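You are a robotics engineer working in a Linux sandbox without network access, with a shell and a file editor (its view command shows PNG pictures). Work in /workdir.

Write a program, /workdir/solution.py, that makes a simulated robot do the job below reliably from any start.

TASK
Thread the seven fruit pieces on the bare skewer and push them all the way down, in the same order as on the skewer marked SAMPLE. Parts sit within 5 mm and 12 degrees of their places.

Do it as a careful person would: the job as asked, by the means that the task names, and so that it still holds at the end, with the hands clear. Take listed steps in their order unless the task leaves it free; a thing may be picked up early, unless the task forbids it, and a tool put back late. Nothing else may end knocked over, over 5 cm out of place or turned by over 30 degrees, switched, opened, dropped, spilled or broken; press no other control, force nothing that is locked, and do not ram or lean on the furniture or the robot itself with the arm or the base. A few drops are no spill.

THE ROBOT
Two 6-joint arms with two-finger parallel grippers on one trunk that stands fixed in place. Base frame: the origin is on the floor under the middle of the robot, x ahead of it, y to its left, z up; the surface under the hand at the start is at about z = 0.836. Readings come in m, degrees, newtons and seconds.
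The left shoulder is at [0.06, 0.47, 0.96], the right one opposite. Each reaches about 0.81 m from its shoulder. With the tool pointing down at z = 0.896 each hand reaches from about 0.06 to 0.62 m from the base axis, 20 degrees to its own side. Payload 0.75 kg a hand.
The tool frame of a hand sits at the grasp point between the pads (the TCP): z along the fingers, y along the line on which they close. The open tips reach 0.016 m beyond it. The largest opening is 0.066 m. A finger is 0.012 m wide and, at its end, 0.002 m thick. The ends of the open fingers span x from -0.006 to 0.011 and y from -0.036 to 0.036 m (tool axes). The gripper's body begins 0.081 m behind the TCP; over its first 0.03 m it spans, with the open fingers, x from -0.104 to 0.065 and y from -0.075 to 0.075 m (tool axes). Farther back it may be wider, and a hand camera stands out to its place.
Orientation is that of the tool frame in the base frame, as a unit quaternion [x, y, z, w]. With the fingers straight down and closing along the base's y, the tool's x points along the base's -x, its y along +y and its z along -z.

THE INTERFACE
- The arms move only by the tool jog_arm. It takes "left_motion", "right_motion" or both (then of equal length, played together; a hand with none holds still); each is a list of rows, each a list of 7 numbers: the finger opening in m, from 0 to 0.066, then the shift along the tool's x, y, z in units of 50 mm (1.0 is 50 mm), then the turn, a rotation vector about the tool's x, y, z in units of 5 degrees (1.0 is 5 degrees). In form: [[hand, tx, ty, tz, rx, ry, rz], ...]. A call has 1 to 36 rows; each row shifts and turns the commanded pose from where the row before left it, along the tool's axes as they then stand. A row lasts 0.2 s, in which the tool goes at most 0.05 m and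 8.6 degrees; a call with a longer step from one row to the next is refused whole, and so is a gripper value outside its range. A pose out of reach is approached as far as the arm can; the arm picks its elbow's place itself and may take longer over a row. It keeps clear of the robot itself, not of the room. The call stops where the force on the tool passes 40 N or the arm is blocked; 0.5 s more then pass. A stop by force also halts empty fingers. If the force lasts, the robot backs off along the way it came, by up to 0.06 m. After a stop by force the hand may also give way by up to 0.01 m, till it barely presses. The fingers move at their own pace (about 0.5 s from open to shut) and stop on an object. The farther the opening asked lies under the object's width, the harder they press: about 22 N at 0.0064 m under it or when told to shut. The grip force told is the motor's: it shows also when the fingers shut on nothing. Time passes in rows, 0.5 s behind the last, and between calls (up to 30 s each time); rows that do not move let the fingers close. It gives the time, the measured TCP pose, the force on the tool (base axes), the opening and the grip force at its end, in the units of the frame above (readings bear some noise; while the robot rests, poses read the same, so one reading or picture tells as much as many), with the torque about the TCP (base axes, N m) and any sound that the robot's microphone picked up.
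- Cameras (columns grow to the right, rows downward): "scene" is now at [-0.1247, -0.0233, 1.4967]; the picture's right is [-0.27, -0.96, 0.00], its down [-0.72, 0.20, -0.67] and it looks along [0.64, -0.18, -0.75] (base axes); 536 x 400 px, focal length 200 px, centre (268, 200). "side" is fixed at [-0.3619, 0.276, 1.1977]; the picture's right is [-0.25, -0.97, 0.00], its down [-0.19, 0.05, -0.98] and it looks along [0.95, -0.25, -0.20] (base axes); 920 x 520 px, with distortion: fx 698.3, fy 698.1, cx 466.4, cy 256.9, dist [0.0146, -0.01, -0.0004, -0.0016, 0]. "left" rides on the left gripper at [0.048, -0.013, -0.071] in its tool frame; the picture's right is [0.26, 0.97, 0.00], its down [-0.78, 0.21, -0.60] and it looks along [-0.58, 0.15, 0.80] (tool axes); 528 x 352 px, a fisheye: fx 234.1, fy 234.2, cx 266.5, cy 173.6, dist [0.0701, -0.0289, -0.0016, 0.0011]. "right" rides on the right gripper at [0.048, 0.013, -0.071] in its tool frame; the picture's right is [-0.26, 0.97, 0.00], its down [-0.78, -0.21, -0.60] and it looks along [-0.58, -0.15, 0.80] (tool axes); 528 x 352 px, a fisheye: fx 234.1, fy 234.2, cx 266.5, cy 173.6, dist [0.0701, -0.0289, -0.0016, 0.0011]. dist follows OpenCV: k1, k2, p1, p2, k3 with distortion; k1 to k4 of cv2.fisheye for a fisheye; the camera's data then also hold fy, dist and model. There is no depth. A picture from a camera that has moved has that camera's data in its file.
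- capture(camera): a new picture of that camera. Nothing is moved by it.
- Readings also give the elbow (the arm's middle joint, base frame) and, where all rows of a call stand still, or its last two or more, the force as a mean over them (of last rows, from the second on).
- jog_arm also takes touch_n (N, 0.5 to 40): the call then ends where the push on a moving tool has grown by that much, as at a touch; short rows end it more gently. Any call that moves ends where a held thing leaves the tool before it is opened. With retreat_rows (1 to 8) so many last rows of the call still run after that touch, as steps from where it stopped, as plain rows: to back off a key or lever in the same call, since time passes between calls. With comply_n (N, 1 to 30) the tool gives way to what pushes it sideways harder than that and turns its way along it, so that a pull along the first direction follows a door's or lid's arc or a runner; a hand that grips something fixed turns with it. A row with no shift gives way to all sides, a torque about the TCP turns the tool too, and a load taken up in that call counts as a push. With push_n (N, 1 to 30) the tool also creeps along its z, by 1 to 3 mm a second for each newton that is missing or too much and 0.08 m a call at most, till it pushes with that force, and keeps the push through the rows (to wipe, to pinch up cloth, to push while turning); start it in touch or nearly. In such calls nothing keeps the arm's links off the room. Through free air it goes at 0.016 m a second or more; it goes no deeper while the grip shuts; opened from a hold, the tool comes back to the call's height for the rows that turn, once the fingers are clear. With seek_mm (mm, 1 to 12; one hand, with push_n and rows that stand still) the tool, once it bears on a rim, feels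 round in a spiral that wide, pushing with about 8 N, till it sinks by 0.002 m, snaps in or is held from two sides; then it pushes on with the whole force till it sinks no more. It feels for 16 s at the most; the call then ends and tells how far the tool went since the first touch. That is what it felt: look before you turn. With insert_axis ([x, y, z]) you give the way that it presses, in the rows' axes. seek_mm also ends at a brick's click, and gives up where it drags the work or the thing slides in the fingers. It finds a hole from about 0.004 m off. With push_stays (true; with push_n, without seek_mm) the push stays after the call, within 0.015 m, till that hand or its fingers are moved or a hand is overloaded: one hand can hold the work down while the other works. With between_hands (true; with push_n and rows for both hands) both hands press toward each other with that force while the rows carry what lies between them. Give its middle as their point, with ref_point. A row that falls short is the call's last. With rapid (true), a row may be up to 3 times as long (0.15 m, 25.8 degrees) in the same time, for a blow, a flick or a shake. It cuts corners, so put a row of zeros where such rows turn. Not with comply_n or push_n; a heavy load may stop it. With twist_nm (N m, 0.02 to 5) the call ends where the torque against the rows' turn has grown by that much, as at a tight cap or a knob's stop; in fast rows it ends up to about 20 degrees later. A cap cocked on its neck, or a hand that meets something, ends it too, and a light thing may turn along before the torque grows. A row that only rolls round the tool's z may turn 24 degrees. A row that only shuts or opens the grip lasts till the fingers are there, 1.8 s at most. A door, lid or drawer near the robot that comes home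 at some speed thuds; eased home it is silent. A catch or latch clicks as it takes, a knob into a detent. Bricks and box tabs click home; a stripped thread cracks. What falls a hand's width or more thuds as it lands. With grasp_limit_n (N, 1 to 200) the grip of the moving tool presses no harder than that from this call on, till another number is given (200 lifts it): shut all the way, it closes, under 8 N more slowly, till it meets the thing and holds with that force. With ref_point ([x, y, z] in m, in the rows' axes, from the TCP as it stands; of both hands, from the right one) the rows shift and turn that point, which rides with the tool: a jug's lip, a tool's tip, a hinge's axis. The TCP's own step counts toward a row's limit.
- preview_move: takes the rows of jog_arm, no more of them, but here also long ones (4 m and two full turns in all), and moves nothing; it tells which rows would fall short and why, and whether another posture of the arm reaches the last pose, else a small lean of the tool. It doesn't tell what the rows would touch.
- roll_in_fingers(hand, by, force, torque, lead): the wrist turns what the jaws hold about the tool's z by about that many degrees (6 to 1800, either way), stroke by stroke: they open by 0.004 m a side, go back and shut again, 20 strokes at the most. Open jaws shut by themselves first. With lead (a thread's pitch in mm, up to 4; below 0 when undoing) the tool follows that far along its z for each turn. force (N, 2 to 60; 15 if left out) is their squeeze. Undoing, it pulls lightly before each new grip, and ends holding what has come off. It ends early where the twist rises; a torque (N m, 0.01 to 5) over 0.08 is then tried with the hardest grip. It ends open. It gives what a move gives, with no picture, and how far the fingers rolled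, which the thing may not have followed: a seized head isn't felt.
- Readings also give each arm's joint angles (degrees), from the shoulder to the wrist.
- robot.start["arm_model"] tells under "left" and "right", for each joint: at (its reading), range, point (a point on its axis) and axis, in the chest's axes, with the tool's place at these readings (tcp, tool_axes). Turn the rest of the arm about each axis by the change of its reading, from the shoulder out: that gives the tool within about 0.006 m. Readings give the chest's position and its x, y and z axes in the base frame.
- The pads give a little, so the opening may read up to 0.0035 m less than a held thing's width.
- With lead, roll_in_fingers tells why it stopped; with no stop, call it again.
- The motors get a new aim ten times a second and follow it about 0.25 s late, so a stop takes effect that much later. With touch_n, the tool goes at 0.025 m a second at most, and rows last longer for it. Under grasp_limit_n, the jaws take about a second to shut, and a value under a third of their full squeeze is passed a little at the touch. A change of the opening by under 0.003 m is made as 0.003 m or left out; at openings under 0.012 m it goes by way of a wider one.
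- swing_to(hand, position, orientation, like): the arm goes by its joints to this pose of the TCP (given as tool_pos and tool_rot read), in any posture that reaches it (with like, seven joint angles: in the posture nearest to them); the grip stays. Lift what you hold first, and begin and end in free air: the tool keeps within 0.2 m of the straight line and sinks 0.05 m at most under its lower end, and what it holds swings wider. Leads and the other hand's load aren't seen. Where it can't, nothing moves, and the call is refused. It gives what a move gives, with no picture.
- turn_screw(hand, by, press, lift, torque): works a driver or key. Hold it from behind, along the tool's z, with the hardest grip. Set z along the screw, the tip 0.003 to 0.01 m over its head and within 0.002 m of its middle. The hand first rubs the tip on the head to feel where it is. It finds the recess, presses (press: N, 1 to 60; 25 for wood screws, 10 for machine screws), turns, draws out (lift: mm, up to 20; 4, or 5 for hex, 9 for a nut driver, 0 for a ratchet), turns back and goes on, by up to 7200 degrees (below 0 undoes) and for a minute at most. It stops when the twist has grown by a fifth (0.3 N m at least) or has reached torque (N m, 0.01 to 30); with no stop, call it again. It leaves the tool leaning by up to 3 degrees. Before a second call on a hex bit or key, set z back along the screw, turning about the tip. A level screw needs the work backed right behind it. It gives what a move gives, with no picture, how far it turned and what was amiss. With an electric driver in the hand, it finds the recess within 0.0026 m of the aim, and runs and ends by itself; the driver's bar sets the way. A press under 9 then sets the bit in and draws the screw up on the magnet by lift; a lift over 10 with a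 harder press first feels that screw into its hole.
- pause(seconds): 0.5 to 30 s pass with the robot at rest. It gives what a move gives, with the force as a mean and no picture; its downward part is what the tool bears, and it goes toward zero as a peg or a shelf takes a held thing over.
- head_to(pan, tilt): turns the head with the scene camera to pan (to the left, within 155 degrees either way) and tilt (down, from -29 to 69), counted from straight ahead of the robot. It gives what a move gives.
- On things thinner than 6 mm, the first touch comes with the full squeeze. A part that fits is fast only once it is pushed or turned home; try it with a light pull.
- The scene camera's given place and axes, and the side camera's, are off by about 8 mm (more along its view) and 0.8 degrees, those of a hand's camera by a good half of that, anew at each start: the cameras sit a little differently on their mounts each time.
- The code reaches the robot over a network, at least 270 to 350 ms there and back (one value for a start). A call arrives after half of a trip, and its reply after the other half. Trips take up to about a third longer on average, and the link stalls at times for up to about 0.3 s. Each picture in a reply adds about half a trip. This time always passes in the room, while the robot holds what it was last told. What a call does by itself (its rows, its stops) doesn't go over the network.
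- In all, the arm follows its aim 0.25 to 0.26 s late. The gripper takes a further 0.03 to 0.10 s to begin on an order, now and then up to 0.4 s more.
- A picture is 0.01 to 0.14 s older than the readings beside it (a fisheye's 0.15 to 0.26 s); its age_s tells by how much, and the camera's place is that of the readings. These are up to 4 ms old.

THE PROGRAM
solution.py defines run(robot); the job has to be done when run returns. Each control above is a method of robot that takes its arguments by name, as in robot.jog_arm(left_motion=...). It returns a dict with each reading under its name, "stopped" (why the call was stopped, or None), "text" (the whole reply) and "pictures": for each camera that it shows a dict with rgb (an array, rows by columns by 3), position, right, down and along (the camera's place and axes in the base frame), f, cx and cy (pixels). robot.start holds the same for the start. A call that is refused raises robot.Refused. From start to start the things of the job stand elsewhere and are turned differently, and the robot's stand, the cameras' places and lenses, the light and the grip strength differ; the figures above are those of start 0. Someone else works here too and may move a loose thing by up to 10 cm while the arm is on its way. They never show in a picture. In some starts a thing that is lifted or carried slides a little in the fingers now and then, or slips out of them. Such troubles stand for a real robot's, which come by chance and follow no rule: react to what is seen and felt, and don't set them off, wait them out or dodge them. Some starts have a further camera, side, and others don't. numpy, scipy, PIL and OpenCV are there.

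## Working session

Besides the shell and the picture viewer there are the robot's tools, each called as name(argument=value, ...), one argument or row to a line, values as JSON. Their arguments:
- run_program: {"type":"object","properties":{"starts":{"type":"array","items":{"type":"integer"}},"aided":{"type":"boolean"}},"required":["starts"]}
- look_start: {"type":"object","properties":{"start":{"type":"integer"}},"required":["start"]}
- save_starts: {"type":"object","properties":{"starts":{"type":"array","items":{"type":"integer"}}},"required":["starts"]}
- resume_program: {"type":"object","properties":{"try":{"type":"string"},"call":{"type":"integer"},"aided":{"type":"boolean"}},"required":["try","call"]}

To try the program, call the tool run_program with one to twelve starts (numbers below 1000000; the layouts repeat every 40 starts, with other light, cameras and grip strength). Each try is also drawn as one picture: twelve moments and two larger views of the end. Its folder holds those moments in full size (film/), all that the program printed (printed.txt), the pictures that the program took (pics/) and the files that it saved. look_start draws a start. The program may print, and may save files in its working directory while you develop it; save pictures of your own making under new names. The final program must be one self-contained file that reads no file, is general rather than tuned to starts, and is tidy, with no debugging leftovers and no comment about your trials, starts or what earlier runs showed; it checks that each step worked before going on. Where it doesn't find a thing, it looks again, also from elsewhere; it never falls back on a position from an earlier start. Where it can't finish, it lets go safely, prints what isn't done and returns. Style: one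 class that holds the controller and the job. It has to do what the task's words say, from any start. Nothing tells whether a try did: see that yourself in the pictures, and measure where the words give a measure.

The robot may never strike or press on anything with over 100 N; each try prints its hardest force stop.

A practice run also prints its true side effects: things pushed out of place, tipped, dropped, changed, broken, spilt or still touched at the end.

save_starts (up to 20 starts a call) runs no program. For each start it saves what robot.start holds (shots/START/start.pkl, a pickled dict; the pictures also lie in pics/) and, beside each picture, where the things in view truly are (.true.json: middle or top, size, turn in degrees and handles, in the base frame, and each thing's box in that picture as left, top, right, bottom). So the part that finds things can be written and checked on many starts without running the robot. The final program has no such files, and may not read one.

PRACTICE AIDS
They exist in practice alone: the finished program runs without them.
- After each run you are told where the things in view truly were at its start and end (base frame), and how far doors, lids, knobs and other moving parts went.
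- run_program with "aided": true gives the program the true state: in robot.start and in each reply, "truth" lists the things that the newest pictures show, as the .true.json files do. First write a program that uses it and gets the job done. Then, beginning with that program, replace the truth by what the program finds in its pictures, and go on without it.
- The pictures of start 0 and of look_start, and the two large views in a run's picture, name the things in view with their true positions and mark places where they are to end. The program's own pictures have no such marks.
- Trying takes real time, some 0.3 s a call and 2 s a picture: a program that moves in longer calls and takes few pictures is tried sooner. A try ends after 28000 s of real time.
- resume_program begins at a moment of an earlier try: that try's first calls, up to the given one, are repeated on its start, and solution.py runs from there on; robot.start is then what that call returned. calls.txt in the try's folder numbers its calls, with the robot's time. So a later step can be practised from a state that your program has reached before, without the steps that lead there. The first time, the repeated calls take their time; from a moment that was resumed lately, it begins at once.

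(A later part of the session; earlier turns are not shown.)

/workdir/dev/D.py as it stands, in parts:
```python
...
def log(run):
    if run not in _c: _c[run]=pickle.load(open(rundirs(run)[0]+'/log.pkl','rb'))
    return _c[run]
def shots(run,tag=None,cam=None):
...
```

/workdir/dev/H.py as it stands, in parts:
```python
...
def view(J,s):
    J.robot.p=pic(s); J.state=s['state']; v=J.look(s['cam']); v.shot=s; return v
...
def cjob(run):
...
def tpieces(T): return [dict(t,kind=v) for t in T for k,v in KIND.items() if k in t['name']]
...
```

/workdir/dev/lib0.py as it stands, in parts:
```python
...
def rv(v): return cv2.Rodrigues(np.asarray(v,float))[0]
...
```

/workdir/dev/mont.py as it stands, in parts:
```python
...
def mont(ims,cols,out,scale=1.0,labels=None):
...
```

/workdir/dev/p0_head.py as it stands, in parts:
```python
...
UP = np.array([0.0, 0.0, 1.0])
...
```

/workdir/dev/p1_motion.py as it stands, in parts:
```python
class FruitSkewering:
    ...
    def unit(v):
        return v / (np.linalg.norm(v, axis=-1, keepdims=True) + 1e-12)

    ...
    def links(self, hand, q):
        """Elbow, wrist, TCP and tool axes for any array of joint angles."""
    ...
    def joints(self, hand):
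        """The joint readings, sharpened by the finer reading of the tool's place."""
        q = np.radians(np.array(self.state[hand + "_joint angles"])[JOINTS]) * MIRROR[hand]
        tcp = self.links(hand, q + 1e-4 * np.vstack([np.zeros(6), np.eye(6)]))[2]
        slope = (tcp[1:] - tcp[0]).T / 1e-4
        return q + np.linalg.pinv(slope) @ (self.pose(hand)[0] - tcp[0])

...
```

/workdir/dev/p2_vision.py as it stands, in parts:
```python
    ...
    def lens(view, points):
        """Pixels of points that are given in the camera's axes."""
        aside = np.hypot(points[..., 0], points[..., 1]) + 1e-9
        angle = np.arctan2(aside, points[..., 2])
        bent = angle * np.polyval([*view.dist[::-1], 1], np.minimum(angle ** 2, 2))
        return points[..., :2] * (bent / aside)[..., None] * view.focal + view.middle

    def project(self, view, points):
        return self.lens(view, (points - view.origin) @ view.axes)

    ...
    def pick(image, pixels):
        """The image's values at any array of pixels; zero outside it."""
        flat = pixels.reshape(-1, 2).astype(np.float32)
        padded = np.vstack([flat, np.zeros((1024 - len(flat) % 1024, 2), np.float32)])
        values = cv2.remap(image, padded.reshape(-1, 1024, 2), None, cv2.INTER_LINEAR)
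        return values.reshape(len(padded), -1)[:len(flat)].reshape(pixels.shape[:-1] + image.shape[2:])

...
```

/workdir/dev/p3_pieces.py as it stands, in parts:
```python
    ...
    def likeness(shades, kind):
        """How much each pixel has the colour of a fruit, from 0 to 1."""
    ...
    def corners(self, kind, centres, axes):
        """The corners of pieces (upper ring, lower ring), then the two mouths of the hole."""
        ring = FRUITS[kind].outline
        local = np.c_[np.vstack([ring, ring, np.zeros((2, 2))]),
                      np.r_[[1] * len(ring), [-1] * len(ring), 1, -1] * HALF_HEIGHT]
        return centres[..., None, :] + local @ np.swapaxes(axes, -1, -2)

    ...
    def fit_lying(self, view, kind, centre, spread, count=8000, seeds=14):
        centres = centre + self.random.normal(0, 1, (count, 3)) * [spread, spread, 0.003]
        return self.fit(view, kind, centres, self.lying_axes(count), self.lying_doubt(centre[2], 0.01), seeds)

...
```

View /workdir/v.png

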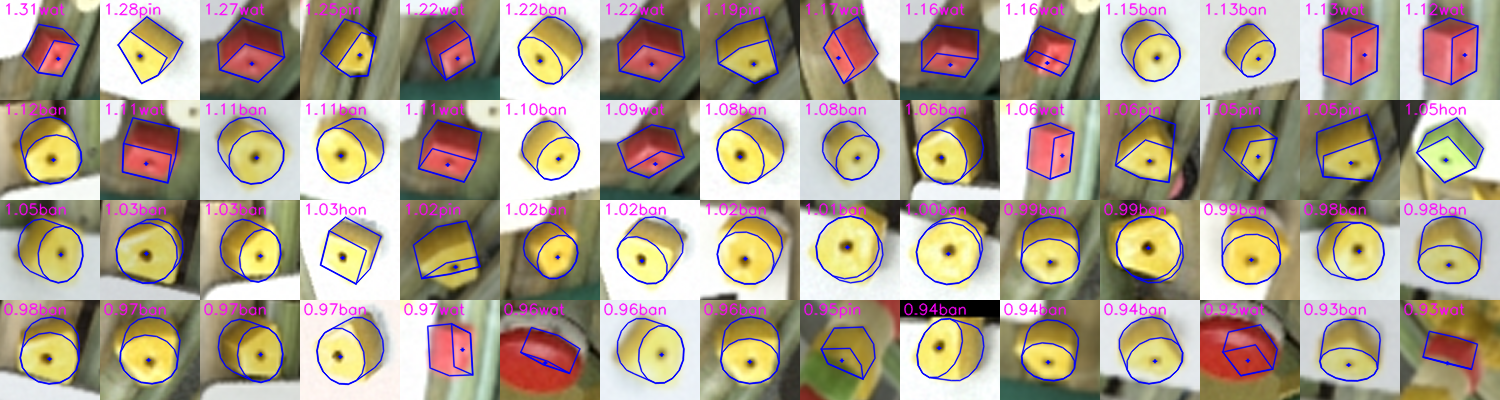

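```bash
cd /workdir/dev; cat > t_err.py <<'E'
from H import *
from lib0 import rv
from scipy.optimize import least_squares
ims=[];lab=[];OUT={}
for r in ['15s5','16s18','16s19','16s2','16s25','16s38']:
    J=cjob(r)
    for c in ('left','right'):
        obs=[]
        for s in shots(r,cam=c):
            if s['tag'] not in('survey','hover'): continue
            v=view(J,s); q=J.joints(c); T={tuple(p['centre']):p for p in tpieces(log(r)[0]['r']['truth'])}
            for p in T.values():
                if p['kind']=='banana' or p['tilt']>45: continue
                if J.pick(v.free,J.project(v,np.array(p['centre'])))<1 or np.linalg.norm(p['centre']-v.origin)>.45: continue
                f=J.fit_lying(v,p['kind'],np.array(p['centre']),0.015,1500,2)
                if f.quality>.95 and J.pick(v.free,J.project(v,J.corners(f.kind,f.centre,f.axes))).min()>.9: obs.append((q,np.array(p['centre']),J.project(v,f.centre),s['tag']))
        Q=np.array([o[0] for o in obs]); X=np.array([o[1] for o in obs]); U=np.array([o[2] for o in obs]); a=J.arm[c]
        def res(x,mode):
            _,_,p,R=J.links(c,Q+(x if mode==0 else 0))
            if mode==1: p=p+R@(x[3:]*.2); R=R@rv(x[:3])
            if mode==2: p=p+R@(np.cross(x[:3],[0,0,.2])); R=R@rv(x[:3])
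            Y=np.einsum('ni,nij->nj',X-p-R@a.eye,R@a.eye_axes); return np.r_[((J.lens(v,Y)-U)*np.linalg.norm(Y,axis=1)[:,None]/234*1000).ravel(),x*10]
        o=[least_squares(res,np.zeros(6),args=(m,),loss='soft_l1',x_scale=.01) for m in (0,1,2)]; f=lambda r:np.percentile(np.hypot(*r[:-6].reshape(-1,2).T),[50,90]).round(1)
        print(r,c,len(obs),'raw',f(res(np.zeros(6),0)),'joints',f(o[0].fun),np.degrees(o[0].x).round(1),'tool6',f(o[1].fun),'wrist3',f(o[2].fun),np.degrees(o[2].x[:3]).round(1))
        for s in shots(r,'survey',c):
            v=view(J,s); _,_,p,R=J.links(c,J.joints(c)+o[0].x); b=[t for t in T.values() if t['kind']=='banana'][0]
            uv=J.lens(v,(b['centre']-p-R@a.eye)@R@a.eye_axes)
            if J.pick(v.free,uv)>.9:
                g=lambda im:cv2.resize(cv2.getRectSubPix(im,(50,50),tuple(uv)),(100,100),interpolation=cv2.INTER_CUBIC).clip(0,255).astype('u1')
                ims.append(np.vstack([g(v.rgb),g(np.dstack([J.likeness(v.shades,'banana')]*3)*255)])); lab.append(r[3:]+c[0])
mont(ims,15,'/workdir/v.png',1,lab)
E
python3 t_err.py
```

```text
15s5 left 16 raw [18.6 21.3] joints [0.7 1.3] [ 1.2 -1.1  1.5 -4.2 -1.8  1. ] tool6 [2.1 7.6] wrist3 [ 5.8 16.9] [ 1.9  1.7 -0.6]
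15s5 right 8 raw [ 8.4 10.7] joints [0.9 1.3] [ 0.8  0.3 -0.2 -1.6 -0.5  0.8] tool6 [2.9 6.6] wrist3 [6.8 9.1] [-0.5 -0.8  0.1]
16s18 left 25 raw [14.4 23.5] joints [1.2 2.6] [-1.8  0.2  0.3  4.7 -0.6 -2.2] tool6 [ 4.  12.6] wrist3 [11.1 20.2] [-0.3 -2.4 -1.8]
16s18 right 2 raw [19. 19.] joints [0.1 0.1] [ 1.  -0.8 -0.5 -0.7 -0.5 -0.3] tool6 [0.2 0.2] wrist3 [0.7 0.7] [-1.8 -0.7 -0.3]
16s19 left 16 raw [13.6 16.4] joints [0.8 1.7] [ 1.5  0.3 -0.4 -3.2  1.5  1.6] tool6 [1.6 7.2] wrist3 [4.6 7.9] [-0.6  1.7 -1.5]
16s19 right 5 raw [ 8.1 12.4] joints [0.9 0.9] [ 1.3  0.9 -1.6 -2.5 -0.  -1.8] tool6 [0.5 2.7] wrist3 [1.9 3.3] [-0.4 -1.5 -2. ]
16s2 left 29 raw [10.9 20.1] joints [1.1 2. ] [-0.6  0.4 -0.1  1.8 -0.2 -5.6] tool6 [1.9 7.1] wrist3 [2.8 9.2] [-0.2 -0.8 -4.8]
16s2 right 7 raw [12.4 16.6] joints [1.1 1.8] [ 0.1 -0.1  0.9 -0.5 -1.3 -3.9] tool6 [1.  1.6] wrist3 [1.8 2.3] [-0.2 -0.5 -4.1]
16s25 left 23 raw [ 8.3 15.3] joints [0.7 1.8] [ 0.9  0.4 -0.2 -1.4  1.   3.6] tool6 [1.1 2.6] wrist3 [2.1 4.5] [-0.6  1.2  2.7]
16s25 right 8 raw [ 7.4 10.8] joints [1.2 2.2] [-0.1  0.1  0.3  0.8 -1.   2.3] tool6 [1.3 2.2] wrist3 [1.2 6. ] [-0.9  0.3  2.5]
16s38 left 18 raw [10.5 17.2] joints [0.8 1.6] [-0.4 -0.2  0.6  0.1 -1.6  4.5] tool6 [1.  1.6] wrist3 [1.4 2.2] [ 0.9 -0.5  5.2]
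16s38 right 6 raw [26.8 30.9] joints [1.6 3. ] [ 0.2  2.  -2.2 -2.3  3.  -0.7] tool6 [2.4 4.3] wrist3 [4.7 6.3] [2.6 0.9 2.8]
```

View /workdir/v.png

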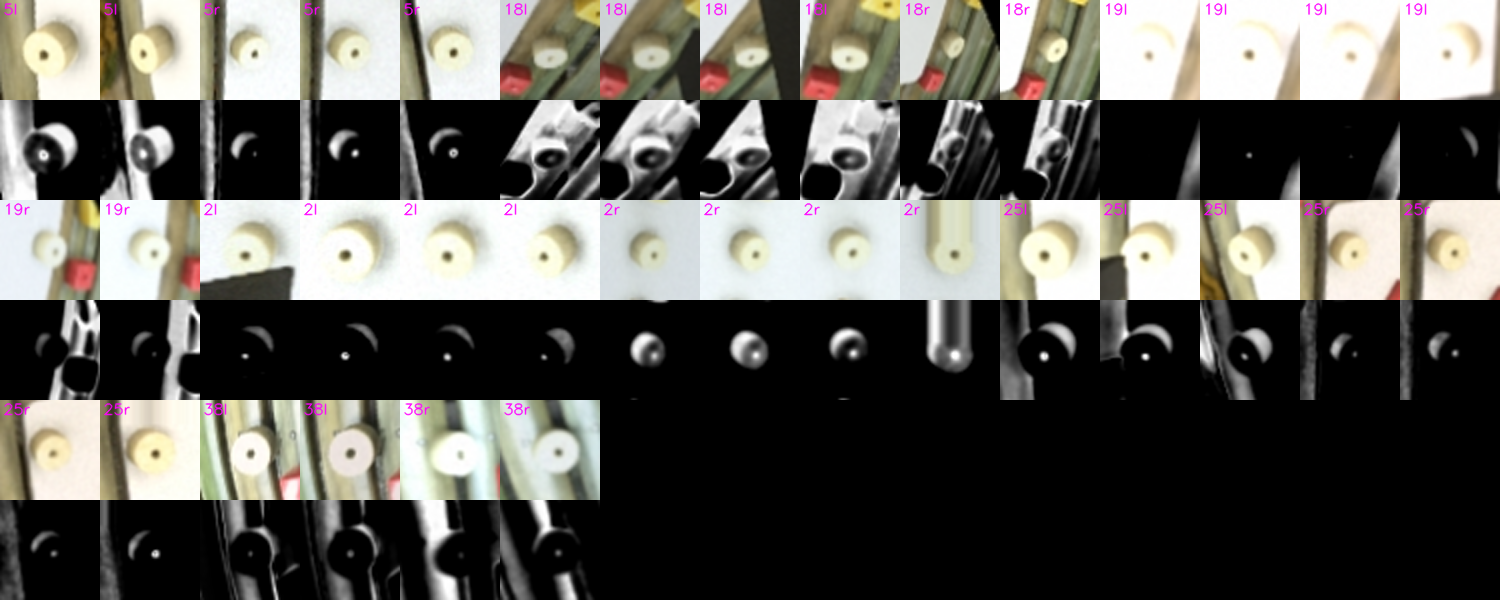

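```bash
cd /workdir/dev; cat > t_sk.py <<'E'
from H import *
ims=[];UP=np.array([0,0,1.])
for tag in ('tip','watch'):
  for r in ['15s5','16s19','16s2','16s25','16s38']:
    J=cjob(r)
    for s in shots(r,tag):
        v=view(J,s); k=np.array([t for t in s['truth'] if 'bare' in t['name']][0]['centre']); k[2]=0
        ah=J.unit(k-v.origin*[1,1,0]); ac=np.cross(UP,ah); sd=np.arange(.03,-.03,-.0004); h=np.arange(1.09,.93,-.0005)
        uv=J.project(v,k+sd[None,:,None]*ac+h[:,None,None]*UP); p=J.pick(v.rgb,uv); sh=J.pick(v.shades,uv)
        ims.append(np.vstack([p,np.dstack([(sh[...,0]-4)*150,128+(sh[...,1]-.15)*500,128+(sh[...,2]-.55)*250])]).clip(0,255).astype('u1'))
mont(ims,10,'/workdir/v.png',1)
E
python3 t_sk.py
```

```text
(no output)
```

View /workdir/v.png

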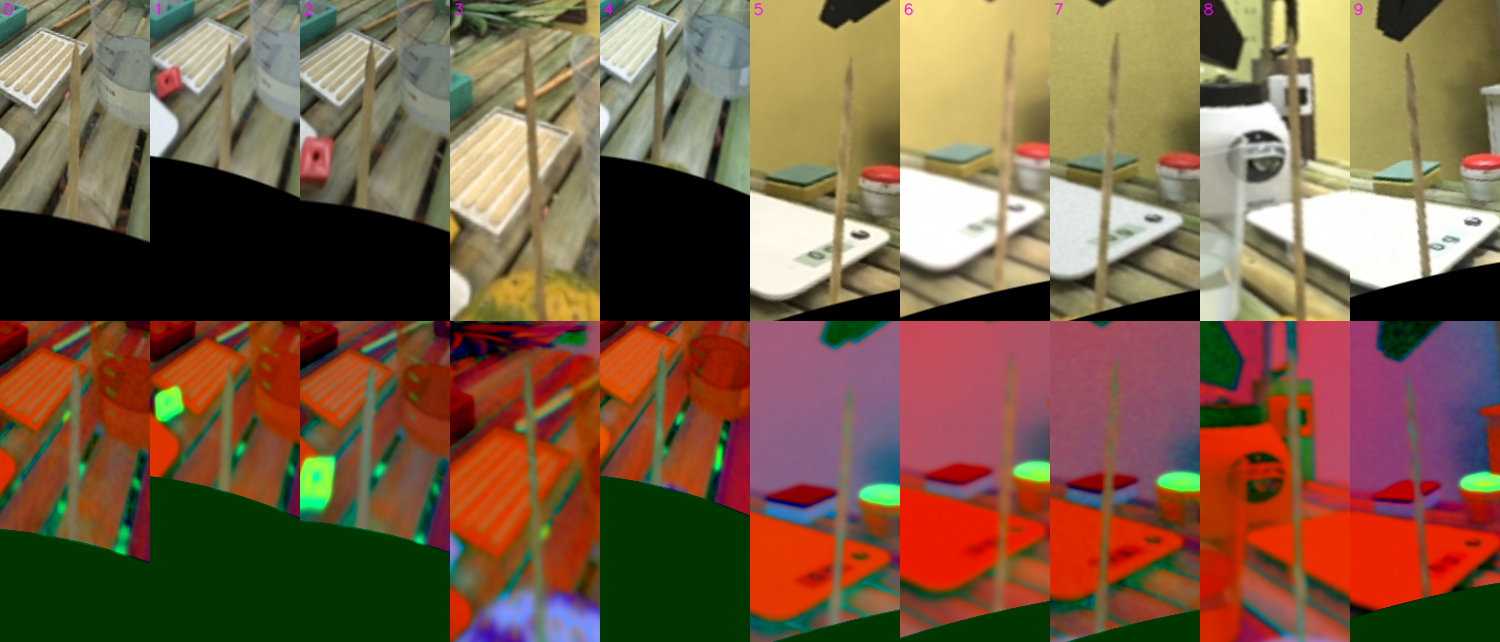

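```bash
cd /workdir/dev && ls -la && cat p0_head.py p1_motion.py
```

```text
total 156
drwxr-xr-x 2 agent agent  4096 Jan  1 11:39 .
drwxr-xr-x 7 agent agent  4096 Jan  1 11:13 ..
-rw-r--r-- 1 agent agent  1466 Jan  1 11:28 D.py
-rw-r--r-- 1 agent agent  1924 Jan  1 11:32 H.py
-rw-r--r-- 1 agent agent  1170 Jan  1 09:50 an7.py
-rw-r--r-- 1 agent agent   125 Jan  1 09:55 build.py
-rw-r--r-- 1 agent agent  2610 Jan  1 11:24 c1.py
-rw-r--r-- 1 agent agent  2807 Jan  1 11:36 cal.pkl
-rw-r--r-- 1 agent agent  1593 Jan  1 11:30 colstat.py
-rw-r--r-- 1 agent agent  1778 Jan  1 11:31 dev_tail.py
-rw-r--r-- 1 agent agent   588 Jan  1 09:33 e1.py
-rw-r--r-- 1 agent agent   878 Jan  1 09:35 e2.py
-rw-r--r-- 1 agent agent  1986 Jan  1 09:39 e3.py
-rw-r--r-- 1 agent agent   811 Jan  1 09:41 e4.py
-rw-r--r-- 1 agent agent   785 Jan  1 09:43 e5.py
-rw-r--r-- 1 agent agent   741 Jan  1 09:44 e6.py
-rw-r--r-- 1 agent agent  1233 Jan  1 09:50 e7.py
-rw-r--r-- 1 agent agent  3255 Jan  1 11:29 fingerba.py
-rw-r--r-- 1 agent agent  7217 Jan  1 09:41 lib0.py
-rw-r--r-- 1 agent agent  1159 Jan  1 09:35 mont.py
-rw-r--r-- 1 agent agent  2805 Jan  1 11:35 p0_head.py
-rw-r--r-- 1 agent agent 15912 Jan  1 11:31 p1_motion.py
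-rw-r--r-- 1 agent agent  5808 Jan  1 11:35 p2_vision.py
-rw-r--r-- 1 agent agent 11621 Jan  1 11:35 p3_pieces.py
-rw-r--r-- 1 agent agent  4472 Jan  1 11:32 shapeba.py
-rw-r--r-- 1 agent agent   691 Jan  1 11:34 t2.py
-rw-r--r-- 1 agent agent   729 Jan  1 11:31 t_cal.py
-rw-r--r-- 1 agent agent  2284 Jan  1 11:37 t_err.py
-rw-r--r-- 1 agent agent   810 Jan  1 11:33 t_fit.py
-rw-r--r-- 1 agent agent   664 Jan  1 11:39 t_sk.py
-rw-r--r-- 1 agent agent  1340 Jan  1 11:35 t_sur.py
"""Threads seven fruit pieces on the bare skewer, in the order of the sample.

The right hand threads. The left hand passes on pieces that the right one cannot take as they lie,
and its camera watches the skewer's tip from the side. The arms' readings are only good to a
centimetre, so whatever has to be exact is measured in the pictures, relative to the fingers.
"""
from types import SimpleNamespace as Record

import cv2
import numpy as np
from scipy.ndimage import gaussian_filter
from scipy.spatial.transform import Rotation

UP = np.array([0.0, 0.0, 1.0])
HANDS = ("left", "right")

# Heights and sizes, in metres.
TABLE_Z = 0.840
BOARD_Z = 0.848
LYING_Z = 0.853
DOME_RADIUS = 0.061
DOME_TOP_Z = 0.905
TIP_Z = 1.070
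THICKNESS = 0.019
WIDE_OPEN = 0.066

# Joints, from the waist to the wrist's roll. They are soft: each gives way to its load, and
# friction holds it short of its aim.
JOINTS = [0, 1, 3, 4, 5, 6]
MIRROR = {"left": np.array([-1, 1, 1, -1, 1, -1]), "right": np.ones(6)}
LINK_WEIGHTS = np.array([2.3, 0.6, 0.5])
SOFTNESS = np.radians([0.0, 1.0, 2.0, 3.5, 3.5, 0.0])
PLAY = np.radians([0.25, 0.1, 0.15, 0.15, 0.15, 0.2])
PLAY_PER_SAG = 0.52

# The hand as balls (x, y, z, radius) in tool axes; a finger's y counts from its pad.
FINGER_BALLS = np.array([[0.002, 0.001, 0.011, 0.006], [0.002, 0.005, -0.003, 0.008],
                         [0.002, 0.010, -0.022, 0.013], [0.002, 0.020, -0.052, 0.022]])
BODY_BALLS = np.array([[0.0, -0.052, -0.100, 0.028], [0.0, 0.052, -0.100, 0.028],
                       [0.0, 0.0, -0.110, 0.040], [0.046, 0.0, -0.084, 0.024],
                       [-0.070, 0.0, -0.110, 0.036], [0.0, 0.0, -0.160, 0.045],
                       [0.0, 0.0, -0.205, 0.045]])
PARKING = {"left": np.array([0.24, 0.34, 1.10]), "right": np.array([0.25, -0.40, 1.13])}

# A finger's outline as its own camera sees it, in tool axes with y counted from the pad.
FINGER_EDGE = np.array([[13.6, 12.5, -12.0], [7.8, 0.3, 16.3], [-2.2, 0.0, 15.6], [-24.1, 6.6, -40.0]]) / 1000
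FINGER_BACK = np.array([[-32, 9, -60], [-10, 60, -70], [20, 50, -48], [19, 30, -30]]) / 1000

# The fruit: outline round the hole, and colour as (red - green, yellow - blue) of the logarithms.
HALF_HEIGHT = 0.0092
SQUARE = 0.013 * np.array([[1, 1], [-1, 1], [-1, -1], [1, -1]])
WEDGE = np.array([[16.2, 0], [12.4, 16.1], [-14.9, 7.7], [-14.9, -7.7], [12.4, -16.1]]) / 1000
ROUND = 0.015 * np.array([[np.cos(a), np.sin(a)] for a in np.arange(16) * np.pi / 8])
FRUITS = {"watermelon": Record(outline=SQUARE, colour=np.array([0.95, 0.55]), grips=4),
          "honeydew": Record(outline=SQUARE, colour=np.array([-0.2, 0.6]), grips=4),
          "pineapple": Record(outline=WEDGE, colour=np.array([0.2, 1.1]), grips=2),
          "banana": Record(outline=ROUND, colour=np.array([0.06, 0.35]), grips=0)}




class FruitSkewering:
    """The controller and the job."""

    class Setback(Exception):
        """A step did not work out; the job looks again and goes on from what it finds."""

    def __init__(self, robot):
        self.robot = robot
        self.state = robot.start
        self.arm = {hand: self.describe_arm(hand) for hand in HANDS}
        self.pieces = []
        self.skewer = None
        self.sample = None
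        self.board = None
        self.threaded = 0
        self.far_x = 0.62
        self.random = np.random.default_rng(0)

    # ------------------------------------------------------------------ kinematics

    @staticmethod
    def spin(axis, angle):
        """Rotation matrices about a coordinate axis (0, 1 or 2), for any array of angles."""
        angle = np.asarray(angle, float)
        i, j = (axis + 1) % 3, (axis + 2) % 3
        turn = np.zeros(angle.shape + (3, 3))
        turn[..., axis, axis] = 1
        turn[..., i, i] = turn[..., j, j] = np.cos(angle)
        turn[..., j, i] = np.sin(angle)
        turn[..., i, j] = -np.sin(angle)
        return turn

    @staticmethod
    def unit(v):
        return v / (np.linalg.norm(v, axis=-1, keepdims=True) + 1e-12)

    def tool_axes(self, heading, lean):
        """The tool pointing down, leant by `lean` toward the compass direction `heading`."""
        return self.spin(2, heading) @ self.spin(1, np.pi - lean)

    def describe_arm(self, hand):
        model = self.state["arm_model"][hand]
        points = np.array(model["point"])[JOINTS]
        upper = points[2] - points[1]
        arm = Record(shoulder=points[1] + self.state["chest position"],
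                     upper=np.linalg.norm(upper),
                     crook=np.arctan2(np.hypot(*upper[:2]), upper[2]) - np.radians(model["at"][1]),
                     fore=np.linalg.norm(points[4] - points[2]),
                     hand=np.linalg.norm(model["tcp"] - points[4]),
                     limits=np.radians(np.array(model["range"])[JOINTS]),
                     grip=WIDE_OPEN, way=np.ones(6), trim=np.zeros((2, 6)), aim=None, goal=None,
                     in_step=False, holds=None, eye=None, eye_axes=None, tint=np.zeros(3))
        return arm

    def links(self, hand, q):
        """Elbow, wrist, TCP and tool axes for any array of joint angles."""
        arm, q = self.arm[hand], np.asarray(q)
        waist = self.spin(2, q[..., 0])
        elbow = arm.shoulder + arm.upper * (waist @ self.spin(1, q[..., 1] + arm.crook))[..., 2]
        fore = waist @ self.spin(1, q[..., 1] + q[..., 2])
        wrist = elbow + arm.fore * fore[..., 2]
        axes = fore @ self.spin(2, q[..., 3]) @ self.spin(1, q[..., 4]) @ self.spin(2, q[..., 5])
        return elbow, wrist, wrist + arm.hand * axes[..., 2], axes

    def solve(self, hand, tcp, axes, near=None):
        """Elbow-up joint angles for any array of poses; NaN where a pose is out of reach."""
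        arm = self.arm[hand]
        reach = np.asarray(tcp) - arm.hand * axes[..., 2] - arm.shoulder
        span = np.linalg.norm(reach, axis=-1)
        span = np.where((span < 0.985 * (arm.upper + arm.fore)) & (span > 0.15), span, np.nan)
        bend = np.arccos((span ** 2 - arm.upper ** 2 - arm.fore ** 2) / (2 * arm.upper * arm.fore))
        raised = np.arctan2(arm.fore * np.sin(bend), arm.upper + arm.fore * np.cos(bend))
        upper = np.arctan2(np.hypot(reach[..., 0], reach[..., 1]), reach[..., 2]) - raised
        waist = np.arctan2(reach[..., 1], reach[..., 0])
        rest = np.swapaxes(self.spin(2, waist) @ self.spin(1, upper + bend), -1, -2) @ axes
        roll = np.arctan2(rest[..., 1, 2], rest[..., 0, 2])
        wanted = 0.0 if near is None else near[3]
        roll = np.where(np.hypot(rest[..., 0, 2], rest[..., 1, 2]) < 1e-3, wanted, roll)
        roll = wanted + (roll - wanted + np.pi / 2) % np.pi - np.pi / 2
        rest = self.spin(2, -roll) @ rest
        q = np.stack([waist, upper - arm.crook, bend + arm.crook, roll,
                      np.arctan2(rest[..., 0, 2], rest[..., 2, 2]),
                      np.arctan2(rest[..., 1, 0], rest[..., 1, 1])], -1)
        inside = (q > arm.limits[:, 0] + 0.08) & (q < arm.limits[:, 1] - 0.08)
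        return np.where(inside.all(-1, keepdims=True), q, np.nan)

    def pose(self, hand):
        return (np.array(self.state[hand + "_tool_pos"]),
                Rotation.from_quat(self.state[hand + "_tool_rot"]).as_matrix())

    def joints(self, hand):
        """The joint readings, sharpened by the finer reading of the tool's place."""
        q = np.radians(np.array(self.state[hand + "_joint angles"])[JOINTS]) * MIRROR[hand]
        tcp = self.links(hand, q + 1e-4 * np.vstack([np.zeros(6), np.eye(6)]))[2]
        slope = (tcp[1:] - tcp[0]).T / 1e-4
        return q + np.linalg.pinv(slope) @ (self.pose(hand)[0] - tcp[0])

    def heading_to(self, hand, point):
        away = point[:2] - self.arm[hand].shoulder[:2]
        return np.arctan2(away[1], away[0])

    # ------------------------------------------------------------------ keeping clear

    def balls(self, hand, q, opening):
        """Centres and radii of balls that cover the arm; the first eight are the fingers."""
        elbow, wrist, tcp, axes = self.links(hand, q)
        finger = FINGER_BALLS + [0, opening / 2, 0, 0]
        local = np.vstack([finger, finger * [1, -1, 1, 1], BODY_BALLS])
        centres = [tcp[..., None, :] + local[:, :3] @ np.swapaxes(axes, -1, -2)]
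        for end, shares in ((wrist, [0, 0.2, 0.4, 0.6, 0.8]), (self.arm[hand].shoulder, [0.25, 0.5])):
            centres.append(elbow[..., None, :] + np.array(shares)[:, None] * (end - elbow)[..., None, :])
        return np.concatenate(centres, -2), np.r_[local[:, 3], [0.045] * 7]

    def posts(self, skip=()):
        """What stands on the table, as round-topped posts: x, y, height of the top's centre, radius."""
        posts = [[*piece.centre, 0.019] for piece in self.pieces if not any(piece is s for s in skip)]
        for dome, stack in ((self.skewer, self.threaded), (self.sample, 7)):
            if dome is not None:
                posts.append([*dome.xy, DOME_TOP_Z - DOME_RADIUS, DOME_RADIUS + 0.004])
                if not any(dome is s for s in skip):
                    posts.append([*dome.xy, TIP_Z, 0.008])
                    posts.append([*dome.xy, DOME_TOP_Z + stack * THICKNESS - 0.012, 0.024])
        return np.array(posts).reshape(-1, 4)

    def clearance(self, hand, q, opening=None, skip=(), other_arm=True):
        """The smallest gap between the arm and all else, for any array of joint angles."""
        if opening is None:
            opening = self.state[hand + "_grip_width"]
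        centres, radii = self.balls(hand, np.nan_to_num(q), opening)
        x, z = centres[..., 0], centres[..., 2]
        gaps = [z - radii - np.where(np.arange(len(radii)) < 8, TABLE_Z - 0.03, BOARD_Z - 0.005),
                np.maximum(self.far_x - x, z - 1.0) - radii,
                np.maximum(self.far_x + 0.1 - x, z - 1.3) - radii]
        posts = self.posts(skip)
        if len(posts):
            away = centres[..., None, :] - posts[:, :3]
            away[..., 2] = np.maximum(away[..., 2], 0)
            gaps.append((np.linalg.norm(away, axis=-1) - posts[:, 3]).min(-1) - radii)
        if other_arm:
            other = HANDS[hand == "left"]
            others, other_radii = self.balls(other, self.joints(other), self.state[other + "_grip_width"])
            apart = np.linalg.norm(centres[..., None, :] - others, axis=-1) - other_radii
            gaps.append(apart.min(-1) - radii - 0.015)
        return np.where(np.isnan(q).any(-1), -1.0, np.min(gaps, axis=(0, -1)))

    def route(self, hand, goal):
        """Corners of a clear way to the joint angles `goal`: straight, or up and drawn back."""
        def ways_out(q):
            _, _, tcp, axes = self.links(hand, q)
            inward = -self.spin(2, q[0])[:, 0]
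            ways = [[q]]
            for rise, draw in ((0.04, 0), (0.1, 0), (0.17, 0), (0.26, 0), (0.04, 0.1), (0.12, 0.06),
                               (0.12, 0.16), (0.26, 0.08), (0.26, 0.18)):
                if tcp[2] + rise < 1.22:
                    stops = tcp + np.array([0.02 * UP, rise * UP + draw * inward])
                    ways.append([q, *self.solve(hand, stops, np.array([axes, axes]), q)])
            return [way for way in ways if not np.isnan(way).any()]

        start = self.arm[hand].goal
        wanted = min(0.025, self.clearance(hand, np.array([start, goal])).min() - 0.002)
        routes = [np.array(out + back[::-1]) for out in ways_out(start) for back in ways_out(goal)]
        best, best_gap = None, min(0.004, wanted)
        for corners in sorted(routes, key=lambda r: self.lengths(hand, r)[-1]):
            gap = self.clearance(hand, self.resample(hand, corners, 0.012)).min()
            if gap >= best_gap:
                best, best_gap = corners, gap
            if gap >= wanted:
                break
        if best is None:
            raise self.Setback(f"no clear way for the {hand} arm")
        return best

    def lengths(self, hand, corners):
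        """The running length of a way; turns count like shifts of the same duration."""
        shifts = np.linalg.norm(np.diff(self.links(hand, corners)[2], axis=0), axis=-1)
        turns = np.linalg.norm(np.diff(corners, axis=0), axis=-1)
        return np.r_[0, np.cumsum(np.maximum(shifts, 0.25 * turns) + 1e-9)]

    def resample(self, hand, corners, step, eased=False):
        along = self.lengths(hand, corners)
        shares = np.linspace(0, 1, int(np.ceil(along[-1] / step)) + 1 + 2 * eased)[1:]
        if eased:
            shares = shares - 0.6 * np.sin(2 * np.pi * shares) / (2 * np.pi)
        return np.stack([np.interp(shares * along[-1], along, angles) for angles in corners.T], -1)

    # ------------------------------------------------------------------ moving

    def slack(self, hand, q, way):
        """What has to be asked beyond the angles `q`, against weight and against friction."""
        near = q[..., None, :] + 1e-4 * np.vstack([np.zeros(6), np.eye(6)])
        energy = np.stack(self.links(hand, near)[:3], -1)[..., 2, :] @ LINK_WEIGHTS
        sag = SOFTNESS * (energy[..., 1:] - energy[..., :1]) / 1e-4
        trim = self.arm[hand].trim
        return sag + way * (PLAY + PLAY_PER_SAG * np.abs(sag)) + np.where(way > 0, trim[1], trim[0])

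    def guess_aim(self, hand):
        """Rows count from the commanded pose, which is not told; this is the best guess at it."""
        arm = self.arm[hand]
        arm.goal = self.joints(hand)
        arm.aim = self.links(hand, arm.goal + self.slack(hand, arm.goal, np.zeros(6)))[2:]
        arm.in_step = False

    def get_in_step(self, hand):
        """Makes the commanded pose known again. The hand has to be in free air."""
        arm = self.arm[hand]
        like = np.zeros(7)
        like[JOINTS] = np.degrees(arm.goal * MIRROR[hand])
        try:
            self.state = self.robot.swing_to(hand=hand, position=arm.aim[0].tolist(), like=like.tolist(),
                                             orientation=Rotation.from_matrix(arm.aim[1]).as_quat().tolist())
            arm.in_step = not self.state["stopped"]
        except self.robot.Refused:
            arm.in_step = False

    def follow(self, hand, path, opening=None, **options):
        """Moves through the joint angles `path`, one row each."""
        arm = self.arm[hand]
        if np.isnan(path).any():
            raise self.Setback(f"out of the {hand} arm's reach")
        arm.grip = arm.grip if opening is None else float(np.clip(opening, 0, WIDE_OPEN))
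        ways, farthest = [], arm.goal
        for q in path:
            arm.way = np.where((q - farthest) * arm.way < -0.001, -arm.way, arm.way)
            farthest = np.where((q - farthest) * arm.way > 0, q, farthest)
            ways.append(arm.way)
        rows = []
        for tcp, axes in zip(*self.links(hand, path + self.slack(hand, path, np.array(ways)))[2:]):
            shift = arm.aim[1].T @ (tcp - arm.aim[0]) / 0.05
            turn = Rotation.from_matrix(arm.aim[1].T @ axes).as_rotvec()
            parts = int(max(np.linalg.norm(shift) / 0.98, np.linalg.norm(turn) / np.radians(8.4))) + 1
            for part in range(parts):
                along = Rotation.from_rotvec(-turn * part / parts).apply(shift / parts)
                rows.append([arm.grip, *along.tolist(), *(np.degrees(turn) / parts / 5).tolist()])
            arm.aim = tcp, axes
        arm.goal = path[-1]
        for first in range(0, len(rows), 36):
            self.state = self.robot.jog_arm(**{hand + "_motion": rows[first:first + 36]}, **options)
            if self.state["stopped"]:
                self.guess_aim(hand)
                raise self.Setback(f"the {hand} arm stopped: {self.state['stopped']}")
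        if np.linalg.norm(self.pose(hand)[0] - self.links(hand, arm.goal)[2]) > 0.03:
            self.guess_aim(hand)
            raise self.Setback(f"the {hand} arm fell short")

    def goal_pose(self, hand):
        return self.links(hand, self.arm[hand].goal)[2:]

    def travel(self, hand, tcp, axes, opening=None):
        """Goes to a pose by a clear way."""
        arm = self.arm[hand]
        goal = self.solve(hand, tcp, axes)
        if np.isnan(goal).any():
            raise self.Setback(f"out of the {hand} arm's reach")
        if np.abs(goal - arm.goal).max() > 1e-3 or opening not in (None, arm.grip):
            step = 0.018 if arm.holds else 0.028
            self.follow(hand, self.resample(hand, self.route(hand, goal), step, eased=True), opening)
        if not arm.in_step and not arm.holds and self.clearance(hand, goal) > 0.025 and tcp[2] > 0.95:
            self.get_in_step(hand)

    def glide(self, hand, shift, step=0.008, opening=None, **options):
        """Shifts the tool along a straight line."""
        tcp, axes = self.goal_pose(hand)
        shares = np.linspace(0, 1, int(np.ceil(np.linalg.norm(shift) / step)) + 1)[1:, None]
        path = self.solve(hand, tcp + shares * shift, axes[None], self.arm[hand].goal)
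        self.follow(hand, path, opening, **options)

    def settle(self, hand, tcp, axes, opening=None):
        """Comes to rest at a pose nearby, from above, so that no joint reverses on the way down."""
        arm = self.arm[hand]
        goal, above, below = self.solve(hand, tcp + np.outer([0, 0.012, -0.02], UP), axes[None], arm.goal)
        if np.isnan([goal, above, below]).any():
            raise self.Setback(f"out of the {hand} arm's reach")
        way = np.where(np.abs(below - goal) > 0.002, np.sign(below - goal), [1, -1, 1, 1, -1, 1])
        run_up = way * np.maximum(np.abs(above - goal), 0.012)
        there = self.resample(hand, np.array([arm.goal, goal - run_up]), 0.015)
        self.follow(hand, np.vstack([there, goal - np.outer([1, 1, 0.5, 0], run_up)]), opening)
        miss = np.clip(goal - self.joints(hand), -0.008, 0.008)
        arm.trim[(way > 0).astype(int), np.arange(6)] += miss * [0.4, 0.4, 0.4, 0, 0.4, 0]

    def set_fingers(self, hand, opening, squeeze=8):
        still = np.tile(self.arm[hand].goal, (6 if opening == 0 else 3, 1))
        self.follow(hand, still, opening, grasp_limit_n=squeeze)
        return self.state[hand + "_grip_width"]

    def park(self, hand):
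        place = PARKING[hand]
        self.travel(hand, place, self.tool_axes(self.heading_to(hand, place), 0.3))

    def rise_from_start(self):
        """Tips both arms back at the shoulder, which lifts the fingers over the skewers."""
        for hand in HANDS:
            self.guess_aim(hand)
            path = self.arm[hand].goal - np.outer(np.linspace(0.01, 0.3, 30), np.eye(6)[1])
            high = self.links(hand, path)[2][:, 2] > 1.125
            self.follow(hand, path[np.linspace(0, max(high.argmax(), 3), 4).astype(int)], WIDE_OPEN)
            self.get_in_step(hand)
```

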